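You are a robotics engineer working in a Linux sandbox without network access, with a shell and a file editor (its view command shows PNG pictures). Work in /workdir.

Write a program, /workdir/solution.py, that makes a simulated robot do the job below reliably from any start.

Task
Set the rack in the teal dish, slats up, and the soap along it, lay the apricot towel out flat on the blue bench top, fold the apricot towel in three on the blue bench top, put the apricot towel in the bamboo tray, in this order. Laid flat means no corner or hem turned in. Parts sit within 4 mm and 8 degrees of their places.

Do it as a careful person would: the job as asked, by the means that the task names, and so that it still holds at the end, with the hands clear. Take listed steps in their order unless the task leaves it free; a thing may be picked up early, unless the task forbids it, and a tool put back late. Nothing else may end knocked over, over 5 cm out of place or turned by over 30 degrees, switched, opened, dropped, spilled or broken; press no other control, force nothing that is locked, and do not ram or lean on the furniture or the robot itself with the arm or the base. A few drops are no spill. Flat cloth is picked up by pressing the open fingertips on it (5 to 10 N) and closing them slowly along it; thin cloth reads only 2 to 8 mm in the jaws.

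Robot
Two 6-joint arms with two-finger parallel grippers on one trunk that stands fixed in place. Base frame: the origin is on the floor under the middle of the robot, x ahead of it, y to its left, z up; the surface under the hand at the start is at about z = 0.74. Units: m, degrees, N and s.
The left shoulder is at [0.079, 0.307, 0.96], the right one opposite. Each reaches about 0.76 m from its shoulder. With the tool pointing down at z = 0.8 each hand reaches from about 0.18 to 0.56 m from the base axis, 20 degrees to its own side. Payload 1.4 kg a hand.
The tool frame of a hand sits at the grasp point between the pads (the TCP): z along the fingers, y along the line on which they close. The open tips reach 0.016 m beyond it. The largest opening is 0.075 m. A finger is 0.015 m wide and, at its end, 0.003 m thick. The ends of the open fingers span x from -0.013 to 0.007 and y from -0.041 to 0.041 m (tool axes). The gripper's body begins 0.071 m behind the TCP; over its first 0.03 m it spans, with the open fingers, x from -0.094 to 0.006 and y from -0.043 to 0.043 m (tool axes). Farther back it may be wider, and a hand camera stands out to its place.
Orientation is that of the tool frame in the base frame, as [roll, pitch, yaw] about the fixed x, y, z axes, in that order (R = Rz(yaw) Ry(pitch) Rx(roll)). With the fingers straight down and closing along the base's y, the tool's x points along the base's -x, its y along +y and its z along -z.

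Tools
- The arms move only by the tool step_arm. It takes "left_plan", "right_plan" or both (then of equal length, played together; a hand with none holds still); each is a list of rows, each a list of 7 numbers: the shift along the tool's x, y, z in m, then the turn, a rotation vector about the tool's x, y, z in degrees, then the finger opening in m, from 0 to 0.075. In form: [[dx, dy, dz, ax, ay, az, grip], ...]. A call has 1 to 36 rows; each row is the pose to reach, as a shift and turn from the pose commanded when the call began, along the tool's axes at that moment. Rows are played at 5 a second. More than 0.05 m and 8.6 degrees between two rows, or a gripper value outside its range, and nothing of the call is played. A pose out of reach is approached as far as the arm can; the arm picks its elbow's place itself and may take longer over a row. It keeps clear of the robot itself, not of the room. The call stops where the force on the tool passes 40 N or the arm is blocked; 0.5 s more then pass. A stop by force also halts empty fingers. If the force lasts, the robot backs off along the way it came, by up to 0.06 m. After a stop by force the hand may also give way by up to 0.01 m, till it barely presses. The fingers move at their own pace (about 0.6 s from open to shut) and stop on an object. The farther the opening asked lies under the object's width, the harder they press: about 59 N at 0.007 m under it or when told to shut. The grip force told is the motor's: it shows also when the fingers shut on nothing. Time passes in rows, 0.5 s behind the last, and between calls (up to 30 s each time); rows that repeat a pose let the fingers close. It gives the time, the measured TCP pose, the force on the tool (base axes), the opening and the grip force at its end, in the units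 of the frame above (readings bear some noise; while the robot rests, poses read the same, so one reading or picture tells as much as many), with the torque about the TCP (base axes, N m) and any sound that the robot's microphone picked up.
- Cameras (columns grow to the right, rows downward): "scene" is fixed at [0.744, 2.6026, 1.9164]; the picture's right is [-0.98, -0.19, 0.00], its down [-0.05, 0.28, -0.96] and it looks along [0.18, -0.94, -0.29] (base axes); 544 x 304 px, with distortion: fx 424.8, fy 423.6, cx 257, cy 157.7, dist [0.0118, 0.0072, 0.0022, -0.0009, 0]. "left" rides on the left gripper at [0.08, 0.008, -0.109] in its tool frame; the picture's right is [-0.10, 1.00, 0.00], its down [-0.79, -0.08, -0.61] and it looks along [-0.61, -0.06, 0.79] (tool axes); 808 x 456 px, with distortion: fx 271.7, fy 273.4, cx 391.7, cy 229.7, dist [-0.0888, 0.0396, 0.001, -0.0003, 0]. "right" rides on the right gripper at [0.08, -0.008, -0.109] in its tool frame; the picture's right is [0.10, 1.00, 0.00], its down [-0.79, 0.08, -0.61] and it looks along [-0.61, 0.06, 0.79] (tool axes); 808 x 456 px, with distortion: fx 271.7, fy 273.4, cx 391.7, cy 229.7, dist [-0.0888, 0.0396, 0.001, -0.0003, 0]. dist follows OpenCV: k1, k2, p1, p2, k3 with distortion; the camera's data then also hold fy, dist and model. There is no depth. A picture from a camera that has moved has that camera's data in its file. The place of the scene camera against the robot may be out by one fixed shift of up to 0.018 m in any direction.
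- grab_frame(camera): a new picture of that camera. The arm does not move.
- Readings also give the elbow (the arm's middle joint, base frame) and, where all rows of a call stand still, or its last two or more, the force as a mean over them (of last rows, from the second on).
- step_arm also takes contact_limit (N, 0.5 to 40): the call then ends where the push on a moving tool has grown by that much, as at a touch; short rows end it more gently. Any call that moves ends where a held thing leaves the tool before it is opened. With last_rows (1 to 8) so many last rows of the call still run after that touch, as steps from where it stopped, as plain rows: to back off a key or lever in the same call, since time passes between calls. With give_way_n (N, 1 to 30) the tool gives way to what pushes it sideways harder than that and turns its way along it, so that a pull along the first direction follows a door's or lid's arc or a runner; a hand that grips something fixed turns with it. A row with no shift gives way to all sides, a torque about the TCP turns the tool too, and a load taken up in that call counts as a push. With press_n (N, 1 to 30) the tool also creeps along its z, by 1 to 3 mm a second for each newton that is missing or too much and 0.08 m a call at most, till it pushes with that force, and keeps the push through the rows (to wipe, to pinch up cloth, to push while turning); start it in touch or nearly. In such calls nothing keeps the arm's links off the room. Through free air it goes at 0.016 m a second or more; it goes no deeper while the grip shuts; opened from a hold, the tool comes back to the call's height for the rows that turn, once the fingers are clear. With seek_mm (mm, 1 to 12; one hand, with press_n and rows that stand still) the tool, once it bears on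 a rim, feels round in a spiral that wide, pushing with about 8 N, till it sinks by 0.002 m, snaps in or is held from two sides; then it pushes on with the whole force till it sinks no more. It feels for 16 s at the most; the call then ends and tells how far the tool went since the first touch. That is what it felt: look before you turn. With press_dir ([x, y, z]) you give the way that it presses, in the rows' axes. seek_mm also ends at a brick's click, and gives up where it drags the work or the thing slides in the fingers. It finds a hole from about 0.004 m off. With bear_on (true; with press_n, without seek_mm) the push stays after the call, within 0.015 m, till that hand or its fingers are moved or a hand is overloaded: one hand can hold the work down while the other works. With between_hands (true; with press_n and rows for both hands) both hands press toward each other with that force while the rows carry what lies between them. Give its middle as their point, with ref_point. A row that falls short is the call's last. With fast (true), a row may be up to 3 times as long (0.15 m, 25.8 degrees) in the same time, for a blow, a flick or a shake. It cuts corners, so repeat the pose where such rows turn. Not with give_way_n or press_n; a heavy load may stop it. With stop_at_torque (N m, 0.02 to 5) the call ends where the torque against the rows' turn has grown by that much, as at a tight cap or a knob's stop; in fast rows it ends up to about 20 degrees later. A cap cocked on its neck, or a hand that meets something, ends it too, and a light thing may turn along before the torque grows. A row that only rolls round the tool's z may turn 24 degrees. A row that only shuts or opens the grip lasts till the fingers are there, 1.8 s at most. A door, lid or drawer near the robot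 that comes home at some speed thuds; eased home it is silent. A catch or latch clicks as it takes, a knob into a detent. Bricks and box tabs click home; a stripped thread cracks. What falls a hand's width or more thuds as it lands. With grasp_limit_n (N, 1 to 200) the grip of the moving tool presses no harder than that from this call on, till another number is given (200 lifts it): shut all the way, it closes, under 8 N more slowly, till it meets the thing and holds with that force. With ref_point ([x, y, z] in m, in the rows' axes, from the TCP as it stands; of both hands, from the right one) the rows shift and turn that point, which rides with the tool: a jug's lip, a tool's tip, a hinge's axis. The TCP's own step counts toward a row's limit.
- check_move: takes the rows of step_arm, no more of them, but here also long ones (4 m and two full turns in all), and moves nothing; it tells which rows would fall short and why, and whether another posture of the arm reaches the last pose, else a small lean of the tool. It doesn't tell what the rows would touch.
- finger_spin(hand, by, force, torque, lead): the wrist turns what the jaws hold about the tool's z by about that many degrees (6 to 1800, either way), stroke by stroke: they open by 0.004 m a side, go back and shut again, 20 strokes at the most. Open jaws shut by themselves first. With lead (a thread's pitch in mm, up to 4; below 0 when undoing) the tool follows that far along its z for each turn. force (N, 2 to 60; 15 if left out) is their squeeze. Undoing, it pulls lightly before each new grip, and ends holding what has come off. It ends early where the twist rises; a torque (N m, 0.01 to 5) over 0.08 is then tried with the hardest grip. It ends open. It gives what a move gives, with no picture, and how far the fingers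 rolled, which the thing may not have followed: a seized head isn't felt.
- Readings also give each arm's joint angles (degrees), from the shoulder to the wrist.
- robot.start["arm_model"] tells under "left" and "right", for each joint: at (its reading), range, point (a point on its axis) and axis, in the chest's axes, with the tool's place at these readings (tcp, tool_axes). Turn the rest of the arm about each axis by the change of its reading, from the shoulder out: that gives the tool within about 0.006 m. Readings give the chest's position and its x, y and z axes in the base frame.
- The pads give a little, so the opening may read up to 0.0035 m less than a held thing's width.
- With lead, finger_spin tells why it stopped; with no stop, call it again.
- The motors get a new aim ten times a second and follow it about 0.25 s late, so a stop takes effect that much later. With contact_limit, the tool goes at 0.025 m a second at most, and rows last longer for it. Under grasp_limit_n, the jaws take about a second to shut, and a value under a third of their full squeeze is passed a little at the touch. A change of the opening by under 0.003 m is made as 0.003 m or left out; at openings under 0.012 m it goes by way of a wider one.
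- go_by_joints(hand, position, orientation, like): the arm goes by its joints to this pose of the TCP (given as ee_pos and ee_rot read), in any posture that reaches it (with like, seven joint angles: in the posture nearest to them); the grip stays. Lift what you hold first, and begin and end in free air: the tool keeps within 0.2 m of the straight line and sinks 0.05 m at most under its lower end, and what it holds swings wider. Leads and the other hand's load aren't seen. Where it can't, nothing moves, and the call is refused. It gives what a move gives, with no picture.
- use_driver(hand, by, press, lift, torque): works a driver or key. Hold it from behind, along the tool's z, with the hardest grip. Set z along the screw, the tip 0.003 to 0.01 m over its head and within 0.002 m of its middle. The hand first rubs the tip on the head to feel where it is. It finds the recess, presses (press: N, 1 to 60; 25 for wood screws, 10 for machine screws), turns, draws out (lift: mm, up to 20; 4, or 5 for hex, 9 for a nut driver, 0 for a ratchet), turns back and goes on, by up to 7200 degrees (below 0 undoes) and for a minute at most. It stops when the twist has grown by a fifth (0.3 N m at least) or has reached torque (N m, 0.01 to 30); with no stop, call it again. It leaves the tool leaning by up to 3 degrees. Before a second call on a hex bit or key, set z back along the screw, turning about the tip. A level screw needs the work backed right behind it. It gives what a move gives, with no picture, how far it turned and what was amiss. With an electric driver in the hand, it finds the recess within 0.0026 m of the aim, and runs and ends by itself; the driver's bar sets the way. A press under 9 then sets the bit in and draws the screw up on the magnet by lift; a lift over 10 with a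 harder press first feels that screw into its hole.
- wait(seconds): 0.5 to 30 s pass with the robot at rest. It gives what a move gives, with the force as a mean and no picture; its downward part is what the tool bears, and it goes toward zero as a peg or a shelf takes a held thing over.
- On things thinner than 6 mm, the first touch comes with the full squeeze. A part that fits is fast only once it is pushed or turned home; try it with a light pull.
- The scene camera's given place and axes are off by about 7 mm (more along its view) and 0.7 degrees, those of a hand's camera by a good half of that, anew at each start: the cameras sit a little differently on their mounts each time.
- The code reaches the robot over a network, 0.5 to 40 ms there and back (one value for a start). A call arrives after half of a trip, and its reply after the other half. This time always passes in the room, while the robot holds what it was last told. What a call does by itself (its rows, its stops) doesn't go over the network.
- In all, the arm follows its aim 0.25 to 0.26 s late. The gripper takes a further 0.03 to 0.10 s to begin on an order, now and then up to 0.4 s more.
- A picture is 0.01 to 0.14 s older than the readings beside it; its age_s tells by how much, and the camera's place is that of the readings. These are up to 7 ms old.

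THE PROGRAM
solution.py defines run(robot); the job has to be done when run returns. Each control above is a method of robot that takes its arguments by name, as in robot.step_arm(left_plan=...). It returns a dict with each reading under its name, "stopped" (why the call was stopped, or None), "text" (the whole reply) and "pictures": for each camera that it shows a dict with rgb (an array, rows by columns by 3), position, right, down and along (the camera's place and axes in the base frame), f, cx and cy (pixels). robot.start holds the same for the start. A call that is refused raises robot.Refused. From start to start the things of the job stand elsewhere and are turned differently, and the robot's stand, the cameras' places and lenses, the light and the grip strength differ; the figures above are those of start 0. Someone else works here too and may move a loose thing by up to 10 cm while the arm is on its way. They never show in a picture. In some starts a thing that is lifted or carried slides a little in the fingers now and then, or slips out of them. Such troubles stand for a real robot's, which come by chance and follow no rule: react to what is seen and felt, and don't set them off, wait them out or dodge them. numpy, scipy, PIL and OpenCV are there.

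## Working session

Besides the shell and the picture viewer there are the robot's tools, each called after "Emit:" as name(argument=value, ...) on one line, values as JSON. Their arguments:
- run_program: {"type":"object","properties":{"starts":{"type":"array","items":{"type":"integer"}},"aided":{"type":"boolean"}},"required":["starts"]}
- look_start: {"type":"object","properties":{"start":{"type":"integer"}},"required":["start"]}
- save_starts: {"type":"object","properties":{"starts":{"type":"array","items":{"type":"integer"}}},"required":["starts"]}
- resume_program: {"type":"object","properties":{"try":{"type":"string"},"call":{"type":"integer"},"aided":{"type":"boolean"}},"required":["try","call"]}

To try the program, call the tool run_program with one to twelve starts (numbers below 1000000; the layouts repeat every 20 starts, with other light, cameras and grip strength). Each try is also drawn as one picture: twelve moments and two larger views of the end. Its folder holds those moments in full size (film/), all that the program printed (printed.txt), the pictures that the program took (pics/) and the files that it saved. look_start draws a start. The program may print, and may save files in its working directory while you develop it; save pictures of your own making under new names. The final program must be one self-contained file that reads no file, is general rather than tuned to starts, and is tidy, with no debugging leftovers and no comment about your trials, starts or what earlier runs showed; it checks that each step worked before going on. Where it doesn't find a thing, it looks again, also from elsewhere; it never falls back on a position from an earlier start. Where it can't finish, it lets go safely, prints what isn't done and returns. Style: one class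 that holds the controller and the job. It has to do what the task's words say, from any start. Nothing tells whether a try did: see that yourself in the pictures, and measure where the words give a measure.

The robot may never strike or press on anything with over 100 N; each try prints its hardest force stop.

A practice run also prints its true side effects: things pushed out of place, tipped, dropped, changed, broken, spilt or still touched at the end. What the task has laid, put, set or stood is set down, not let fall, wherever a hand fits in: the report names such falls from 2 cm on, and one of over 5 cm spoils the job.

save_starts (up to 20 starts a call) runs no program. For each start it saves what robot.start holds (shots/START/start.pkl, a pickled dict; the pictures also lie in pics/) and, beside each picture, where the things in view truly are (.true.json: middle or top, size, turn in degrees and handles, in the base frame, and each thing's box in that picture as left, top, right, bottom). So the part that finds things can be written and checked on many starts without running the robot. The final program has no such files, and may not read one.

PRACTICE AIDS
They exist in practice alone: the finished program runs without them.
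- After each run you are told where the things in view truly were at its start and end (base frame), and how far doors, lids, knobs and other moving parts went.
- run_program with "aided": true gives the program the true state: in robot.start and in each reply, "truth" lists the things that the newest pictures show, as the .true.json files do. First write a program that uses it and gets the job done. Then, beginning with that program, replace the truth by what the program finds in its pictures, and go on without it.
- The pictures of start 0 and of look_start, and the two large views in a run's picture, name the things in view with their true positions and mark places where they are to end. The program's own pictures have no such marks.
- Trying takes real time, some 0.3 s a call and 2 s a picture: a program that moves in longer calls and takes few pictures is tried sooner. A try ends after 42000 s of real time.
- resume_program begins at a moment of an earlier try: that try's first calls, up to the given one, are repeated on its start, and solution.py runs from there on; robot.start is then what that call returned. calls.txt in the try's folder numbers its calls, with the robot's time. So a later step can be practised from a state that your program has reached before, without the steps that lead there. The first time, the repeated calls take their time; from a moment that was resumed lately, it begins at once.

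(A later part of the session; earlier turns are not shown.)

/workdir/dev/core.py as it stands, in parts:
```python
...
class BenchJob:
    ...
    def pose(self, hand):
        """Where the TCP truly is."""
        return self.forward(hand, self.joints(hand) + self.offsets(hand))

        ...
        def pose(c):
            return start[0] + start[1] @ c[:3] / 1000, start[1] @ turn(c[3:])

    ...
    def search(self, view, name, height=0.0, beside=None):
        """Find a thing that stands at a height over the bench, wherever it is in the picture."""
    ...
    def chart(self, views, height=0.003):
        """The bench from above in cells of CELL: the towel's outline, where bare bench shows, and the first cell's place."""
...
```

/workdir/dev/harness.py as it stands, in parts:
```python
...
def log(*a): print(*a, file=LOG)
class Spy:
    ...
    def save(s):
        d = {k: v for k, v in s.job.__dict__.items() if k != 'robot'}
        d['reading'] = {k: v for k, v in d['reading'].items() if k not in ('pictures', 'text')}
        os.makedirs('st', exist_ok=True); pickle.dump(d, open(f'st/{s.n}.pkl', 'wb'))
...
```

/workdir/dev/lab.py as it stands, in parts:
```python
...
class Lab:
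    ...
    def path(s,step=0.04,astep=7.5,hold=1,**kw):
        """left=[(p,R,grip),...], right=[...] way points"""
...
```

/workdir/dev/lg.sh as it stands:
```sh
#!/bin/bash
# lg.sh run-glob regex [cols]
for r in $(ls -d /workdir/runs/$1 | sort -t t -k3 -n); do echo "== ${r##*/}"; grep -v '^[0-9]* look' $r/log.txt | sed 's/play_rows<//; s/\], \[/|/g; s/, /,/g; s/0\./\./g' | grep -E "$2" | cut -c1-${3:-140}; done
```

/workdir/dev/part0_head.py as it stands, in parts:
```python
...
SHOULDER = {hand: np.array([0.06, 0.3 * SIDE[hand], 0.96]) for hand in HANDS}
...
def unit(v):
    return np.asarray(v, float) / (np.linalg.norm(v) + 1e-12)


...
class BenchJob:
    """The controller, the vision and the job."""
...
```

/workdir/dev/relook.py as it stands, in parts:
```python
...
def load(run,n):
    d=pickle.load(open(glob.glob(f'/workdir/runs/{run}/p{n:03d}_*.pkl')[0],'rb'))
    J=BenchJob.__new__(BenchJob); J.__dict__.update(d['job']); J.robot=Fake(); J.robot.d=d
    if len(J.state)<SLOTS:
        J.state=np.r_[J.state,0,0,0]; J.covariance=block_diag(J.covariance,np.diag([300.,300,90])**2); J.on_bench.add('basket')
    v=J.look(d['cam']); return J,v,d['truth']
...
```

```bash
cd /workdir/dev; ./lg.sh '019_start5' '^(1[5-9]|2[0-9]) ' 110; cat > /tmp/t.py <<'EOF'
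from relook import *
from PIL import Image
import re,os
np.set_printoptions(precision=3)
for r in sorted(glob.glob('/workdir/runs/019_start*')):
    L=[l for l in open(r+'/log.txt') if 'pinch<take_corner' in l]
    for i,l in enumerate(L):
        if l.split()[2].startswith('play_rows') and i+3<len(L) and L[i+1].split()[2].startswith('press'):
            n=int(l.split()[0]); J=BenchJob.__new__(BenchJob); J.__dict__.update(pickle.load(open(f'{r}/st/{n}.pkl','rb')))
            h='left' if ' L[' in l else 'right'; P=[np.array(re.search(r'[LR]\[([^\]]*)\]',x).group(1).split(),float) for x in L[i:i+4]]
            a=J.pose(h)[1]; w=unit((P[0]-SHOULDER[h])*[1,1,0])
            print(r[-2:],h[0],'tilt %d'%np.degrees(np.arccos(-a[2,2])),'fwd',[int(1e3*(p-P[0])@w) for p in P[1:]],'h',[int(p[2]*1e3) for p in P],re.search(r'w[0-9.]+',L[i+2]).group(0))
out=[]
for run in ('019_start1','019_start6'):
    ns=[int(os.path.basename(p)[1:4]) for p in sorted(glob.glob(f'/workdir/runs/{run}/p*.pkl'))][-2:]
    vs=[load(run,n) for n in ns]; J=vs[-1][0]; c=J.chart([v[1] for v in vs]); o=max(c.outlines,key=len)
    print(cv2.minAreaRect(o.astype(np.float32)),cv2.contourArea(o.astype(np.float32)))
    m=np.dstack([c.cloth*255,c.cloth*140,c.bare*160]).astype(np.uint8)[::-1,::-1]
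    out.append(np.hstack([cv2.resize(v[1].picture['rgb'][::-1,::-1],(500,282)) for v in vs]+[cv2.resize(m,(484,282))]))
Image.fromarray(np.vstack(out)).save('/tmp/z.png')
EOF
PYTHONPATH=$PYTHONPATH:. python3 /tmp/t.py
```

```text
== 019_start5
15 21.0 press<pinch<take_from_basket<spread_out 7 R[ .561 -.21   .021] w.0109 F[-1.8,-1.3,9.5] 
16 22.2 move<pinch 3 R[ .557 -.212  .027] w.0107 F[-2.6,.2,.1] 
17 28.1 sweep<take_from_basket<spread_out 27 R[ .524 -.024  .582] w.0081 F[1.1,.1,.9] 
18 31.1 move<sight_corner 12 L[ .368 -.023  .234] w.0749 F[-.4,1.7,-.6] 
20 33.8 sweep<take_lowest<spread_out 10 R[ .526 -.023  .482] w.0081 F[1.9,2.2,2.3] 
21 34.8 move<sight_corner 2 L[ .371 -.022  .232] w.0749 F[-1.2,.7,1.0] 
((0.591161847114563, 0.06415602564811707), (0.44823944568634033, 0.2739895284175873), 88.9291763305664) 0.11434799953806052
((0.5820538401603699, 0.02735304832458496), (0.24885830283164978, 0.43206068873405457), 0.6095078587532043) 0.05534800202480741
```

View /tmp/z.png

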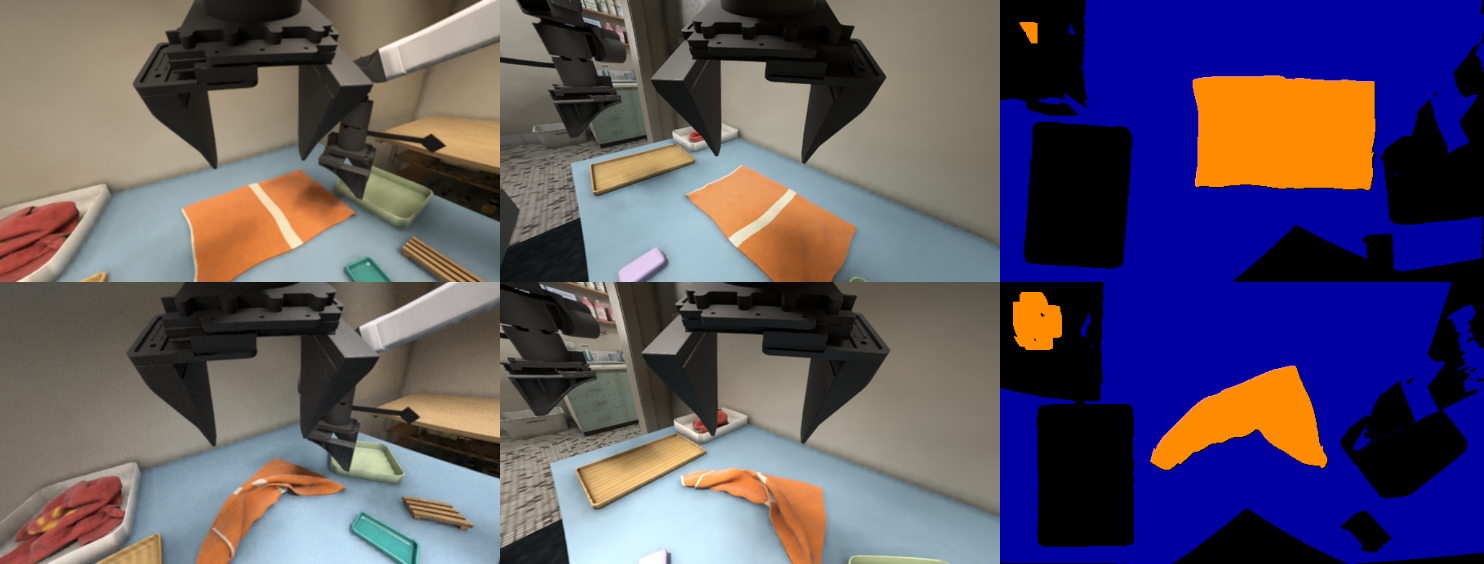

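```bash
cd /workdir/dev; ls -la; wc -l part*.py; cat build.sh; cat part0_head.py part1_motion.py
```

```text
total 284
drwxr-xr-x 3 agent agent  4096 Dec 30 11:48 .
drwxr-xr-x 7 agent agent  4096 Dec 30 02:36 ..
drwxr-xr-x 2 agent agent  4096 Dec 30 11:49 __pycache__
-rwxr-xr-x 1 agent agent   301 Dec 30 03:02 build.sh
-rw-r--r-- 1 agent agent  2122 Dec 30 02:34 common.py
-rw-r--r-- 1 agent agent 72885 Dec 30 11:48 core.py
-rw-r--r-- 1 agent agent   893 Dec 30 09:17 g_common.py
-rw-r--r-- 1 agent agent  4675 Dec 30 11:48 harness.py
-rw-r--r-- 1 agent agent  1994 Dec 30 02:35 kin.py
-rw-r--r-- 1 agent agent  3823 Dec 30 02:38 lab.py
-rwxr-xr-x 1 agent agent   272 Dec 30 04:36 last.sh
-rwxr-xr-x 1 agent agent   254 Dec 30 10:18 lg.sh
-rw-r--r-- 1 agent agent  1175 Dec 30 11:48 m.py
-rw-r--r-- 1 agent agent  1009 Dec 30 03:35 m_fric.py
-rw-r--r-- 1 agent agent  1243 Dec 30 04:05 m_g1.py
-rw-r--r-- 1 agent agent   458 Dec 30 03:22 m_parts.py
-rw-r--r-- 1 agent agent  8962 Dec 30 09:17 old_air_cloth.txt
-rw-r--r-- 1 agent agent  1473 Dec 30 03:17 overlay.py
-rw-r--r-- 1 agent agent  6343 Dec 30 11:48 part0_head.py
-rw-r--r-- 1 agent agent  8560 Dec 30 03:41 part1_motion.py
-rw-r--r-- 1 agent agent 22077 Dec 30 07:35 part2_vision.py
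-rw-r--r-- 1 agent agent 12568 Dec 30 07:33 part3_parts.py
-rw-r--r-- 1 agent agent 11015 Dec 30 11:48 part4_cloth.py
-rw-r--r-- 1 agent agent  4531 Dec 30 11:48 part5_clothsight.py
-rw-r--r-- 1 agent agent  7748 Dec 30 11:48 part6_spread.py
-rw-r--r-- 1 agent agent    43 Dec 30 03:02 part9_tail.py
-rw-r--r-- 1 agent agent  1322 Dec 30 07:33 relook.py
-rw-r--r-- 1 agent agent  1531 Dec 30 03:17 replay0.py
-rw-r--r-- 1 agent agent  1397 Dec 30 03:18 replay1.py
-rw-r--r-- 1 agent agent   977 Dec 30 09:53 sh.py
-rw-r--r-- 1 agent agent  3194 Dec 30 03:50 shapefit.py
-rw-r--r-- 1 agent agent   580 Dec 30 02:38 sheet.py
-rw-r--r-- 1 agent agent  7235 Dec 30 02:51 study.py
-rw-r--r-- 1 agent agent  3396 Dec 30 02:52 study2.py
-rw-r--r-- 1 agent agent  2717 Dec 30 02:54 study3.py
  142 part0_head.py
  171 part1_motion.py
  372 part2_vision.py
  231 part3_parts.py
  195 part4_cloth.py
   67 part5_clothsight.py
  148 part6_spread.py
    3 part9_tail.py
 1329 total
#!/bin/bash
# build.sh [harness main file]  -> ../solution.py ; always writes core.py
cd /workdir/dev
cat part[0-9]*.py > core.py
if [ -n "$1" ]; then cat core.py harness.py $1 > ../solution.py; else cp core.py ../solution.py; fi
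python3 -c "import ast;ast.parse(open('/workdir/solution.py').read())"
"""Soap dish and guest towel job for a robot with two soft arms and hand cameras.

The arms' readings are some degrees and millimetres off, so every picture is also used to
refine a model of each arm and its camera against the bench's edges and the things on it.
All poses in the job are true poses in the base frame; the model turns them into readings.
"""
from types import SimpleNamespace

import cv2
import numpy as np
from scipy.linalg import block_diag
from scipy.spatial.transform import Rotation

HANDS = ("left", "right")
SIDE = {"left": 1, "right": -1}
OTHER = {"left": "right", "right": "left"}

# The robot (m, degrees).
SHOULDER = {hand: np.array([0.06, 0.3 * SIDE[hand], 0.96]) for hand in HANDS}
UPPER_ARM, FOREARM, WRIST_DROP, SHOULDER_OUT = 0.264, (0.245, 0.06), 0.074, 0.02
WRIST_TO_TCP = np.array([-0.044, 0.0, -0.1663])
JOINT_LOW = np.array([-148.0, -88.0, 2.0, -88.0, 2.0, -118.0])
JOINT_HIGH = np.array([173.0, 118.0, 175.0, 88.0, 178.0, 118.0])
FRICTION = np.array([0.26, 0.72, 0.35, 0.2, 0.42, 0.31])  # how far each joint trails its aim
FULL_STRETCH = 0.512
DOWN = np.diag([-1.0, 1.0, -1.0])
TIP = np.array([-0.002, 0.0, 0.016])  # middle of the fingertips in the tool frame
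CAMERA_BODY = np.array([0.087, 0.0, -0.118])
OPEN = 0.075

# The things: length, width, height (m).
TOP = 0.74
SIZE = {"bench": (0.69, 1.186, 0.036), "dish": (0.104, 0.064, 0.016), "rack": (0.09, 0.05, 0.022),
        "soap": (0.07, 0.044, 0.024), "tray": (0.329, 0.209, 0.02), "basket": (0.2, 0.2, 0.035)}
TOWEL = (0.39, 0.24)
CELL = 0.002  # the grain of charts of the bench
HOLDS = (None, "anywhere", "hanging", "flat")  # from worst to best: the towel anywhere, a corner taken hanging or lying flat
STANDING = {"dish": 0.052, "tray": 0.02, "basket": 0.036}  # heights of what the towel has to keep off
HANG = {hand: np.array([0.52, 0.03 * SIDE[hand]]) for hand in HANDS}  # where each hand lets the towel hang
HANG_HEIGHT = 0.595
GRASP_HEIGHT, CARRY_HEIGHT = 0.0135, 0.042  # fingertips over a part's underside; a carried part over the bench
SEAT = {"rack": 0.004, "soap": 0.026}  # height of each part's underside when it is in its place

# What is estimated: for each arm six joint offsets (degrees), the camera's shift (mm) and turn
# (degrees) on its mount, its lens scale (%) and centre (px); for each thing x, y (mm) and turn.
SLOT = {"left": slice(0, 15), "right": slice(15, 30), "bench": slice(30, 33), "dish": slice(33, 36),
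        "tray": slice(36, 39), "rack": slice(39, 42), "soap": slice(42, 45), "basket": slice(45, 48)}
SLOTS = 48
ARM_SPREAD = [0.9, 0.9, 0.9, 2.4, 1.5, 1.3, 2.8, 2.8, 2.8, 0.3, 0.3, 0.3, 1.2, 2.0, 2.0]
EDGE_NOISE = {"bench": 8.0, "tray": 8.0, "basket": 12.0, "dish": 3.5, "rack": 3.5, "soap": 3.5}  # px
JOINT_PLAY = np.array([0.2, 0.2, 0.2, 0.45, 0.5, 0.45])


def rot(axis, degrees):
    """Rotation matrix about the base's x (0), y (1) or z (2)."""
    c, s = np.cos(np.radians(degrees)), np.sin(np.radians(degrees))
    i, j = (axis + 1) % 3, (axis + 2) % 3
    m = np.eye(3)
    m[i, i], m[i, j], m[j, i], m[j, j] = c, -s, s, c
    return m


def turn(vector):
    """Rotation matrix of a rotation vector in degrees."""
    return cv2.Rodrigues(np.radians(np.asarray(vector, float)))[0]


def turn_of(matrix):
    """Rotation vector in degrees of a rotation matrix."""
    return Rotation.from_matrix(matrix).as_rotvec(degrees=True)


def unit(v):
    return np.asarray(v, float) / (np.linalg.norm(v) + 1e-12)


def heading(v):
    return float(np.degrees(np.arctan2(v[1], v[0])))


def wrap(degrees, period=360.0):
    return (degrees + period / 2) % period - period / 2


def at(point, height):
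    """The point's x and y at a height over the bench top."""
    return np.array([point[0], point[1], TOP + height])


def facing(yaw, tilt=0.0, toward=None):
    """Tool orientation: camera looking along yaw, fingers leaning by tilt toward a heading."""
    toward = yaw if toward is None else toward
    return rot(2, toward) @ rot(1, -tilt) @ rot(2, yaw - toward) @ DOWN


def rounded(length, width, radius, z):
    """Points round a rectangle with rounded corners."""
    a = np.radians(np.arange(4)[:, None] * 90 + np.arange(0, 91, 30))
    x = np.array([[1], [-1], [-1], [1]]) * (length / 2 - radius) + radius * np.cos(a)
    y = np.array([[1], [1], [-1], [-1]]) * (width / 2 - radius) + radius * np.sin(a)
    return np.c_[x.ravel(), y.ravel(), np.full(x.size, z)]


def block(length, width, low, high):
    return np.array([[i * length / 2, j * width / 2, z] for i in (-1, 1) for j in (-1, 1) for z in (low, high)])


# Points that span each thing's outline, from the middle of its underside (the bench: of its top).
SHAPE = {
    "bench": block(*SIZE["bench"][:2], -SIZE["bench"][2], 0.0),
    "dish": np.vstack([rounded(0.1041, 0.0641, 0.01, 0.014), rounded(0.1019, 0.0606, 0.0085, 0.0034)]),
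    "rack": np.vstack([block(0.0892, 0.0496, 0.017, 0.022), block(0.077, 0.042, 0.0, 0.017)]),
    "soap": np.vstack([rounded(0.0696 - 2 * k, 0.0438 - 2 * k, 0.0074 - k, z) for k, dz in
                       ((0.0, 0.007), (0.001, 0.0035), (0.0035, 0.001), (0.0065, 0.0)) for z in (dz, 0.024 - dz)]),
    "basket": np.vstack([rounded(0.2, 0.2, 0.016, z) for z in (0.0, 0.035)]),
    "tray": np.vstack([rounded(0.329, 0.209, 0.012, 0.02), rounded(0.321, 0.201, 0.012, 0.0)]),
}


class BenchJob:
    """The controller, the vision and the job."""

    def __init__(self, robot):
        self.robot = robot
        self.reading = dict(robot.start)
        self.grip = {hand: OPEN for hand in HANDS}
        self.mount = {}
        for hand in HANDS:
            picture = robot.start["pictures"][hand]
            place, axes = self.read_pose(hand)
            self.mount[hand] = (axes.T @ (picture["position"] - place), axes.T @ self.picture_axes(picture))
        self.state = np.zeros(SLOTS)
        self.covariance = np.diag(np.r_[ARM_SPREAD, ARM_SPREAD, [100.0, 100.0, 0.1], [300.0, 300.0, 90.0] * 5] ** 2)
        self.play = {hand: np.zeros(6) for hand in HANDS}
        self.lead = {hand: np.zeros(6) for hand in HANDS}
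        self.bench_colour = {}
        self.found, self.tips_known = set(), set()
        self.on_bench = {"dish", "tray", "basket", "rack", "soap"}
        self.rack_offset = np.zeros(3)
        self.hold, self.grip_turn = dict.fromkeys(HANDS), {}
        self.done = []

    # ------------------------------------------------------------------ kinematics

    @staticmethod
    def forward(hand, q):
        """TCP pose at six joint angles."""
        axes = rot(2, -SIDE[hand] * q[0])
        place = SHOULDER[hand] + axes[:, 0] * SHOULDER_OUT
        for angle, link in ((q[1], (0, 0, UPPER_ARM)), (q[2] - 90, (FOREARM[0], 0, FOREARM[1])),
                            (q[3] - 90, (0, 0, -WRIST_DROP))):
            axes = axes @ rot(1, angle)
            place = place + axes @ link
        axes = axes @ rot(0, SIDE[hand] * (q[4] - 90)) @ rot(2, SIDE[hand] * q[5])
        return place + axes @ WRIST_TO_TCP, axes @ DOWN

    @staticmethod
    def inverse(hand, place, axes):
        """Joint angles for a TCP pose, and how far the arm is stretched for it."""
        wrist = place - axes @ DOWN @ WRIST_TO_TCP - SHOULDER[hand]
        swing = heading(wrist)
        local = rot(2, -swing) @ axes @ DOWN
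        pitch = np.arctan2(local[0, 2], local[2, 2])
        out = np.hypot(*wrist[:2]) - SHOULDER_OUT + WRIST_DROP * np.sin(pitch)
        up = wrist[2] + WRIST_DROP * np.cos(pitch)
        stretch, forearm = np.hypot(out, up), np.hypot(*FOREARM)
        bend = np.arccos(np.clip((stretch ** 2 - UPPER_ARM ** 2 - forearm ** 2) / (2 * UPPER_ARM * forearm), -1, 1))
        q2 = np.arctan2(out, up) - np.arctan2(forearm * np.sin(bend), UPPER_ARM + forearm * np.cos(bend))
        q3 = bend + np.arctan2(FOREARM[1], FOREARM[0])
        q5 = np.pi / 2 - SIDE[hand] * np.arcsin(np.clip(local[1, 2], -1, 1))
        q6 = SIDE[hand] * np.arctan2(local[1, 0], local[1, 1])
        return np.r_[-SIDE[hand] * swing, np.degrees([q2, q3, pitch - q2 - q3 + np.pi, q5, q6])], stretch

    def slack(self, hand, place, axes):
        """How much room the arm has left at a pose, in degrees or mm; below 0 it is out of reach."""
        q, stretch = self.inverse(hand, place, axes)
        q = q - self.offsets(hand)
        return min((q - JOINT_LOW).min(), (JOINT_HIGH - q).min(), (FULL_STRETCH - stretch) * 1000)

    def offsets(self, hand):
        return self.state[SLOT[hand]][:6] + self.play[hand]

    def read_pose(self, hand):
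        axes = Rotation.from_euler("xyz", self.reading[hand + "_ee_rot"], degrees=True).as_matrix()
        return np.array(self.reading[hand + "_ee_pos"], float), axes

    def joints(self, hand):
        return self.inverse(hand, *self.read_pose(hand))[0]

    def pose(self, hand):
        """Where the TCP truly is."""
        return self.forward(hand, self.joints(hand) + self.offsets(hand))

    def tip(self, hand):
        place, axes = self.pose(hand)
        return place + axes @ TIP

    def width(self, hand):
        return self.reading[hand + "_gripper_width"]

    # ------------------------------------------------------------------ motion

    def step(self, **arguments):
        reply = self.robot.step_arm(**arguments)
        self.reading.update(reply)
        return reply["stopped"]

    def between(self, hand, start, end, count):
        """Poses from start to end: in a straight line where the arm can follow that, else by its joints."""
        parts = np.arange(1, count + 1) / count
        line = [start[0] + (end[0] - start[0]) * t for t in parts]
        change = turn_of(end[1] @ start[1].T)
        q0, q1 = self.inverse(hand, *start)[0], self.inverse(hand, *end)[0]
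        by_joints = [self.forward(hand, q0 + (q1 - q0) * t) for t in parts]
        least = min(0.0, self.slack(hand, *start), self.slack(hand, *end)) - 1.0
        for way in ([(p, turn(change * t) @ start[1]) for p, t in zip(line, parts)],
                    [(p, pose[1]) for p, pose in zip(line, by_joints)]):
            if all(self.slack(hand, *pose) >= least for pose in way):
                return way
        return by_joints

    def follow(self, ways, pace=0.04, hold=0, **options):
        """Move hands together through equally many (place, axes, opening) each; None keeps a value."""
        last = {hand: self.pose(hand) for hand in ways}
        rows = {hand: [] for hand in ways}
        for goals in zip(*ways.values()):
            ends = {hand: (last[hand][0] if g[0] is None else np.asarray(g[0], float),
                           last[hand][1] if g[1] is None else g[1]) for hand, g in zip(ways, goals)}
            count = 1
            while True:
                legs = {hand: [last[hand]] + self.between(hand, last[hand], ends[hand], count) for hand in ways}
                excess = max(self.stride(a, b, pace, 7.5) for leg in legs.values() for a, b in zip(leg, leg[1:]))
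                if excess <= 1.0 or count > 100:
                    break
                count = max(count + 1, int(np.ceil(count * excess)))
            for hand, goal in zip(ways, goals):
                opening = self.grip[hand] if goal[2] is None else goal[2]
                rows[hand] += [(*pose, opening) for pose in legs[hand][1:]]
                self.grip[hand] = opening
            last = ends
        return self.play_rows({hand: rows[hand] + rows[hand][-1:] * hold for hand in ways}, **options)

    @staticmethod
    def stride(a, b, length, angle):
        """The step between two poses, as a share of the greatest one allowed."""
        return max(np.linalg.norm(b[0] - a[0]) / length, np.linalg.norm(turn_of(b[1] @ a[1].T)) / angle)

    def play_rows(self, rows, **options):
        """Send rows of true poses, with each joint's aim ahead of the joint by what its friction holds back."""
        aims, limits = {}, np.array([0.0495, 8.5]) * (3 if options.get("fast") else 1)
        for hand in rows:
            before, lead = self.joints(hand), self.lead[hand]
            aims[hand] = [(before + lead, rows[hand][0][2])]
            for place, axes, opening in rows[hand]:
                q = self.inverse(hand, place, axes)[0] - self.offsets(hand)
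                lead = np.clip(lead + 12 * (q - before), -FRICTION, FRICTION)
                aims[hand].append((q + lead, opening))
                before = q
        i = 1
        while i < len(next(iter(aims.values()))):
            if all(self.stride(self.forward(hand, aim[i - 1][0]), self.forward(hand, aim[i][0]), *limits) <= 1
                   for hand, aim in aims.items()):
                i += 1
            else:
                for aim in aims.values():
                    aim.insert(i, ((aim[i - 1][0] + aim[i][0]) / 2, aim[i][1]))
        for first in range(0, i - 1, 36):
            plans = {}
            for hand, aim in aims.items():
                p0, r0 = self.forward(hand, aim[first][0])
                poses = [(*self.forward(hand, q), opening) for q, opening in aim[first + 1:first + 37]]
                plans[hand + "_plan"] = [[float(v) for v in (*(r0.T @ (p - p0)), *turn_of(r0.T @ r), opening)]
                                         for p, r, opening in poses]
            stopped = self.step(**plans, **options)
            for hand, aim in aims.items():
                lead = aim[:first + 37][-1][0] - self.joints(hand)
                self.lead[hand] = np.zeros(6) if stopped else np.clip(lead, -FRICTION, FRICTION)
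            if stopped:
                return stopped
        return None

    def move(self, hand, place=None, axes=None, opening=None, **options):
        return self.follow({hand: [(place, axes, opening)]}, **options)

    def settle(self, hand, place, axes, within=0.001, tries=4):
        """Work a hand up to a pose against the joints' friction; its height may be off by twice as much."""
        for attempt in range(tries + 1):
            now = self.pose(hand)
            if np.linalg.norm((now[0] - place) * [1, 1, 0.5]) < within and self.stride(now, (now[0], axes), 1, 1.2) < 1:
                return True
            if attempt < tries:
                self.move(hand, place, axes, pace=0.012)
        return False

    def set_grip(self, hands, opening, rows=2, **options):
        for hand in hands:
            self.grip[hand] = opening
        return self.step(**{hand + "_plan": [[0.0] * 6 + [float(opening)]] * rows for hand in hands}, **options)

    def rise(self, hands, height):
        """Lift hands straight up until their tips are at least that high over the bench."""
        ways = {}
        for hand in hands:
            lack = TOP + height - self.tip(hand)[2]
            if lack > 0.005:
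                ways[hand] = [(self.pose(hand)[0] + [0, 0, lack], None, None)]
        if ways:
            self.follow(ways)

    @staticmethod
    def rest_pose(hand):
        return np.array([0.27, 0.4 * SIDE[hand], 0.98]), facing(0.0)
```

```bash
cd /workdir/dev; cat part4_cloth.py
```

```text
    # ------------------------------------------------------------------ handling cloth

    def obstacle_height(self, point, margin):
        """Height of what stands on the bench within a margin of a point."""
        return max(tall * (self.distance(name, point) < margin) for name, tall in STANDING.items())

    def can_be(self, hand, place, axes):
        """Whether the arm reaches a TCP pose with its camera clear of the bench and what stands on it."""
        camera = place + axes @ CAMERA_BODY
        return self.slack(hand, place, axes) > 3 and camera[2] - TOP - self.obstacle_height(camera, 0.035) > 0.033

    def pinch_pose(self, hand, tip, along=None):
        """The easiest TCP pose with both fingertips level at a point, closing along a heading if it can."""
        radial, options = heading(tip - SHOULDER[hand]), []
        for yaw in radial + np.arange(-90, 91, 7.5):
            for tilt in np.arange(0, 43, 3):
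                axes = facing(yaw, tilt)
                place = tip - axes @ TIP
                if min(self.slack(hand, place + [0, 0, up], axes) for up in (0.0, 0.04)) > 3:
                    if self.can_be(hand, place, axes):
                        miss = abs(wrap(yaw + 90 - along, 180)) if along is not None else 0.0
                        options.append((tilt + miss + 0.2 * abs(yaw - radial), place, axes))
                    break
        return min(options, key=lambda option: option[0])[1:] if options else None

    def air_pose(self, hand, tip, yaw=None, least=0.0):
        """TCP pose with the fingertips at a point, leaning no more than the reach needs."""
        yaw = heading(tip - SHOULDER[hand]) if yaw is None else yaw
        best, tilt = None, least
        while tilt < 104:
            axes = facing(yaw, tilt)
            room = self.slack(hand, tip - axes @ TIP, axes)
            if best is None or room > best[0]:
                best = room, tip - axes @ TIP, axes
            if room > 7:
                break
            tilt += np.clip((7 - room) / 4, 0.4, 6.0)
        return best[1:]

    def attitude(self, hand):
        """The hand's yaw and tilt."""
        axes = self.pose(hand)[1]
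        return heading(axes[:, 1]) - 90, np.degrees(np.arctan2(axes[2, 0] * -1, -axes[2, 2]))

    def sweep(self, paths, speed=0.15, yaws=None, least=0.0, hold=0):
        """Lead the fingertips of one or both hands along equally many points each, starting and ending gently."""
        lines = {hand: np.array([self.tip(hand), *path]) for hand, path in paths.items()}
        marks = np.r_[0, np.cumsum(np.max([np.linalg.norm(np.diff(line, axis=0), axis=1) for line in lines.values()], 0) + 1e-6)]
        count = int(marks[-1] / speed * 5) + 5
        pace = np.minimum(1.0, np.minimum(np.arange(count) + 0.5, np.arange(count)[::-1] + 0.5) / 5)
        along = np.cumsum(pace) / pace.sum()
        rows = {}
        for hand, line in lines.items():
            tips = np.stack([np.interp(along * marks[-1], marks, line[:, k]) for k in range(3)], 1)
            yaw0, tilt0 = self.attitude(hand)
            blend = np.minimum(1.0, along * marks[-1] / min(marks[-1], 0.3))
            rows[hand] = []
            for tip, part in zip(tips, blend):
                yaw = (yaws or {}).get(hand, heading(tip - SHOULDER[hand]))
                pose = self.air_pose(hand, tip, yaw0 + wrap(yaw - yaw0) * part, tilt0 + (least - tilt0) * part)
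                rows[hand].append((*pose, self.grip[hand]))
            rows[hand] += rows[hand][-1:] * hold
        return self.play_rows(rows)

    def press(self, hand, openings, force):
        """Press the fingertips down while they go through these openings."""
        down = [float(v) for v in -self.pose(hand)[1][2]]
        self.step(**{hand + "_plan": [[0.0] * 6 + [float(opening)] for opening in openings]},
                  press_n=force, press_dir=down, grasp_limit_n=200)
        self.grip[hand], self.lead[hand] = openings[-1], np.zeros(6)

    def pinch(self, hand, place, axes, opening=0.05, force=7, pile=0.006):
        """Pinch up cloth that lies up to pile high under a TCP pose, from just above; tells whether it is in the jaws."""
        self.move(hand, place + [0, 0, pile + 0.004], axes, opening, pace=0.015)
        for _ in range(3):
            self.press(hand, [opening] * 8, force)
            if self.tip(hand)[2] - TOP < pile + 0.004:
                self.press(hand, [*np.arange(opening - 0.006, 0.0115, -0.006), 0.0], force)
                self.move(hand, self.pose(hand)[0] + [0, 0, 0.035], pace=0.015)
                return self.has_cloth(hand)
        return False

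    def has_cloth(self, hand):
        return 0.0012 < self.width(hand) < 0.035 and self.grip[hand] == 0.0

    def take_from_basket(self):
        """Pinch the towel up out of its basket, off its middle so that one corner will hang lowest."""
        hand = "right"
        for attempt in range(8):
            place, axes = self.thing("basket")
            ways = sorted((axes @ [i, j, 0] for i in (-1, 1) for j in (-1, 1)),
                          key=lambda way: np.linalg.norm(place + 0.1 * way - [0.52, 0.0, TOP]))
            way = ways[attempt // 2]
            pose = self.pinch_pose(hand, place + 0.035 * way, heading(way) + 90)
            if pose is None:
                continue
            self.rise([hand], 0.1)
            self.follow({hand: [(pose[0] + [0, 0, up], pose[1], 0.052) for up in (0.11, 0.07)]}, hold=1)
            self.look(hand)
            if np.linalg.norm(self.thing("basket")[0] - place) > 0.012:
                continue
            if self.pinch(hand, *pose, 0.052, pile=0.024):
                self.sweep({hand: [at(self.tip(hand), 0.08), at(place, 0.2), at(place, 0.45), at(HANG[hand], HANG_HEIGHT)]}, 0.16)
            if self.has_cloth(hand):
                return
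            self.set_grip([hand], OPEN)
        raise RuntimeError("the towel would not come out of its basket")

    def lowest_end(self, view, hung, near):
        """How the lowest end of a towel that hangs from a point shows, taken to lie as far off as the point near.

        Gives the ray to its tip, and the width and middle of its lowest few centimetres.
        """
        mask = cv2.morphologyEx(view.mask["towel"].astype(np.uint8), cv2.MORPH_OPEN, np.ones((2, 2), np.uint8))
        contours = [c[:, 0] for c in cv2.findContours(mask, cv2.RETR_EXTERNAL, cv2.CHAIN_APPROX_NONE)[0]
                    if cv2.contourArea(c) > 150]
        if not contours:
            return None
        ways = (self.rays(view, np.vstack(contours)) * view.scale + view.shift) @ view.axes.T
        ahead = unit((near - view.place) * [1, 1, 0])
        points = view.place + ways * ((near - view.place) @ ahead / np.maximum(ways @ ahead, 1e-3))[:, None]
        points = points[(np.linalg.norm((points - hung)[:, :2], axis=1) < 0.16) & (np.abs(hung[2] - points[:, 2] - 0.36) < 0.2)]
        if len(points) < 30:
            return None
        tip = points[points[:, 2] < points[:, 2].min() + 0.002].mean(0)
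        sideways = np.cross([0, 0, 1], ahead)
        across = (points - tip)[points[:, 2] < tip[2] + 0.04] @ sideways
        across = across[np.abs(across) < 0.07]
        return SimpleNamespace(ray=(view.place, tip), width=np.ptp(across), yaw=heading(tip - view.place),
                               aside=sideways * np.clip((across.min() + across.max()) / 2, -0.02, 0.02))

    @staticmethod
    def crossing(rays):
        """The point nearest to some rays, each through two points, and how far it is from each."""
        across = [np.eye(3) - np.outer(unit(b - a), unit(b - a)) for a, b in rays]
        point = np.linalg.solve(sum(across), sum(m @ a for m, (a, _) in zip(across, rays)))
        return point, np.array([np.linalg.norm(m @ (point - a)) for m, (a, _) in zip(across, rays)])

    def sight_corner(self, hand, hung):
        """Look at the hanging towel's lowest corner from all sides that the hand reaches: (corner, sightings)."""
        radial, corner, sights = heading(hung - SHOULDER[hand]), at(hung, 0.18), []
        self.rise([hand], 0.15)
        for swing in (35, 13, -10, -32, -55):
            yaw = radial + swing * SIDE[hand]
            back, tilt = (0.14, 62) if sights else (0.17, 52)
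            middle = at((corner + hung) / 2, corner[2] - TOP + 0.06)
            self.move(hand, middle - back * rot(2, yaw)[:, 0], facing(yaw, tilt), OPEN, hold=1)
            sight = self.lowest_end(self.look(hand), hung, corner)
            if not sights and (sight is None or sight.ray[1][2] > TOP + 0.27):
                return sight and sight.ray[1], []
            if sight:
                sights.append(sight)
                corner = self.crossing([s.ray for s in sights[-3:]])[0] if len(sights) > 1 else sight.ray[1]
        if len(sights) < 3:
            return None, []
        while True:
            corner, misses = self.crossing([s.ray for s in sights])
            if misses.max() < 0.01 or len(sights) == 3:
                return corner, sorted(sights, key=lambda sight: sight.width)
            del sights[misses.argmax()]

    def take_lowest(self, hand):
        """Take the lowest corner of the towel that hangs from the other hand, edge on and in one layer."""
        holder = OTHER[hand]
        for _ in range(3):
            hung = self.tip(holder)
            corner, sights = self.sight_corner(hand, hung)
            drop = 0.1 if corner is None else corner[2] - TOP - 0.19
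            if drop < 0.06 or hung[2] - drop < TOP + 0.38:
                break
            self.sweep({holder: [hung - [0, 0, drop]]}, 0.1, least=self.attitude(holder)[1])
        for sight in sights[:3]:
            yaw = sight.yaw
            ahead = rot(2, yaw)[:, 0]
            axes = next((a for a in (facing(yaw, tilt) for tilt in (85, 78, 72, 66))
                         if all(self.can_be(hand, corner + [0, 0, 0.015] - back * ahead, a) for back in (0.0, 0.045, 0.09))), None)
            if axes is None:
                continue
            now = self.pose(hand)[0]
            ring = [corner + [0, 0, 0.06] - 0.14 * rot(2, a)[:, 0] for a in np.linspace(heading(corner - now), yaw, 4)[1:]]
            self.follow({hand: [(p, facing(heading(corner - p), 66), OPEN) for p in ring]
                        + [(corner + [0, 0, 0.015] - 0.09 * ahead, axes, OPEN)]}, hold=2)
            fresh = self.lowest_end(self.look(hand), hung, corner)
            if fresh is None:
                continue
            goal = fresh.ray[1] + fresh.aside + [0, 0, 0.015] + 0.004 * ahead
            self.note("fresh", fresh.ray[1], round(yaw), round(fresh.width, 3))
            self.follow({hand: [(goal - 0.06 * ahead, axes, None), (goal, axes, None)]}, pace=0.02, hold=1)
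            self.set_grip([hand], 0.0, 3, grasp_limit_n=200)
            if self.has_cloth(hand) and self.width(hand) < 0.0055:
                return True
            self.set_grip([hand], OPEN, 2)
            self.move(hand, goal - 0.1 * ahead, axes, pace=0.025)
        return False
```

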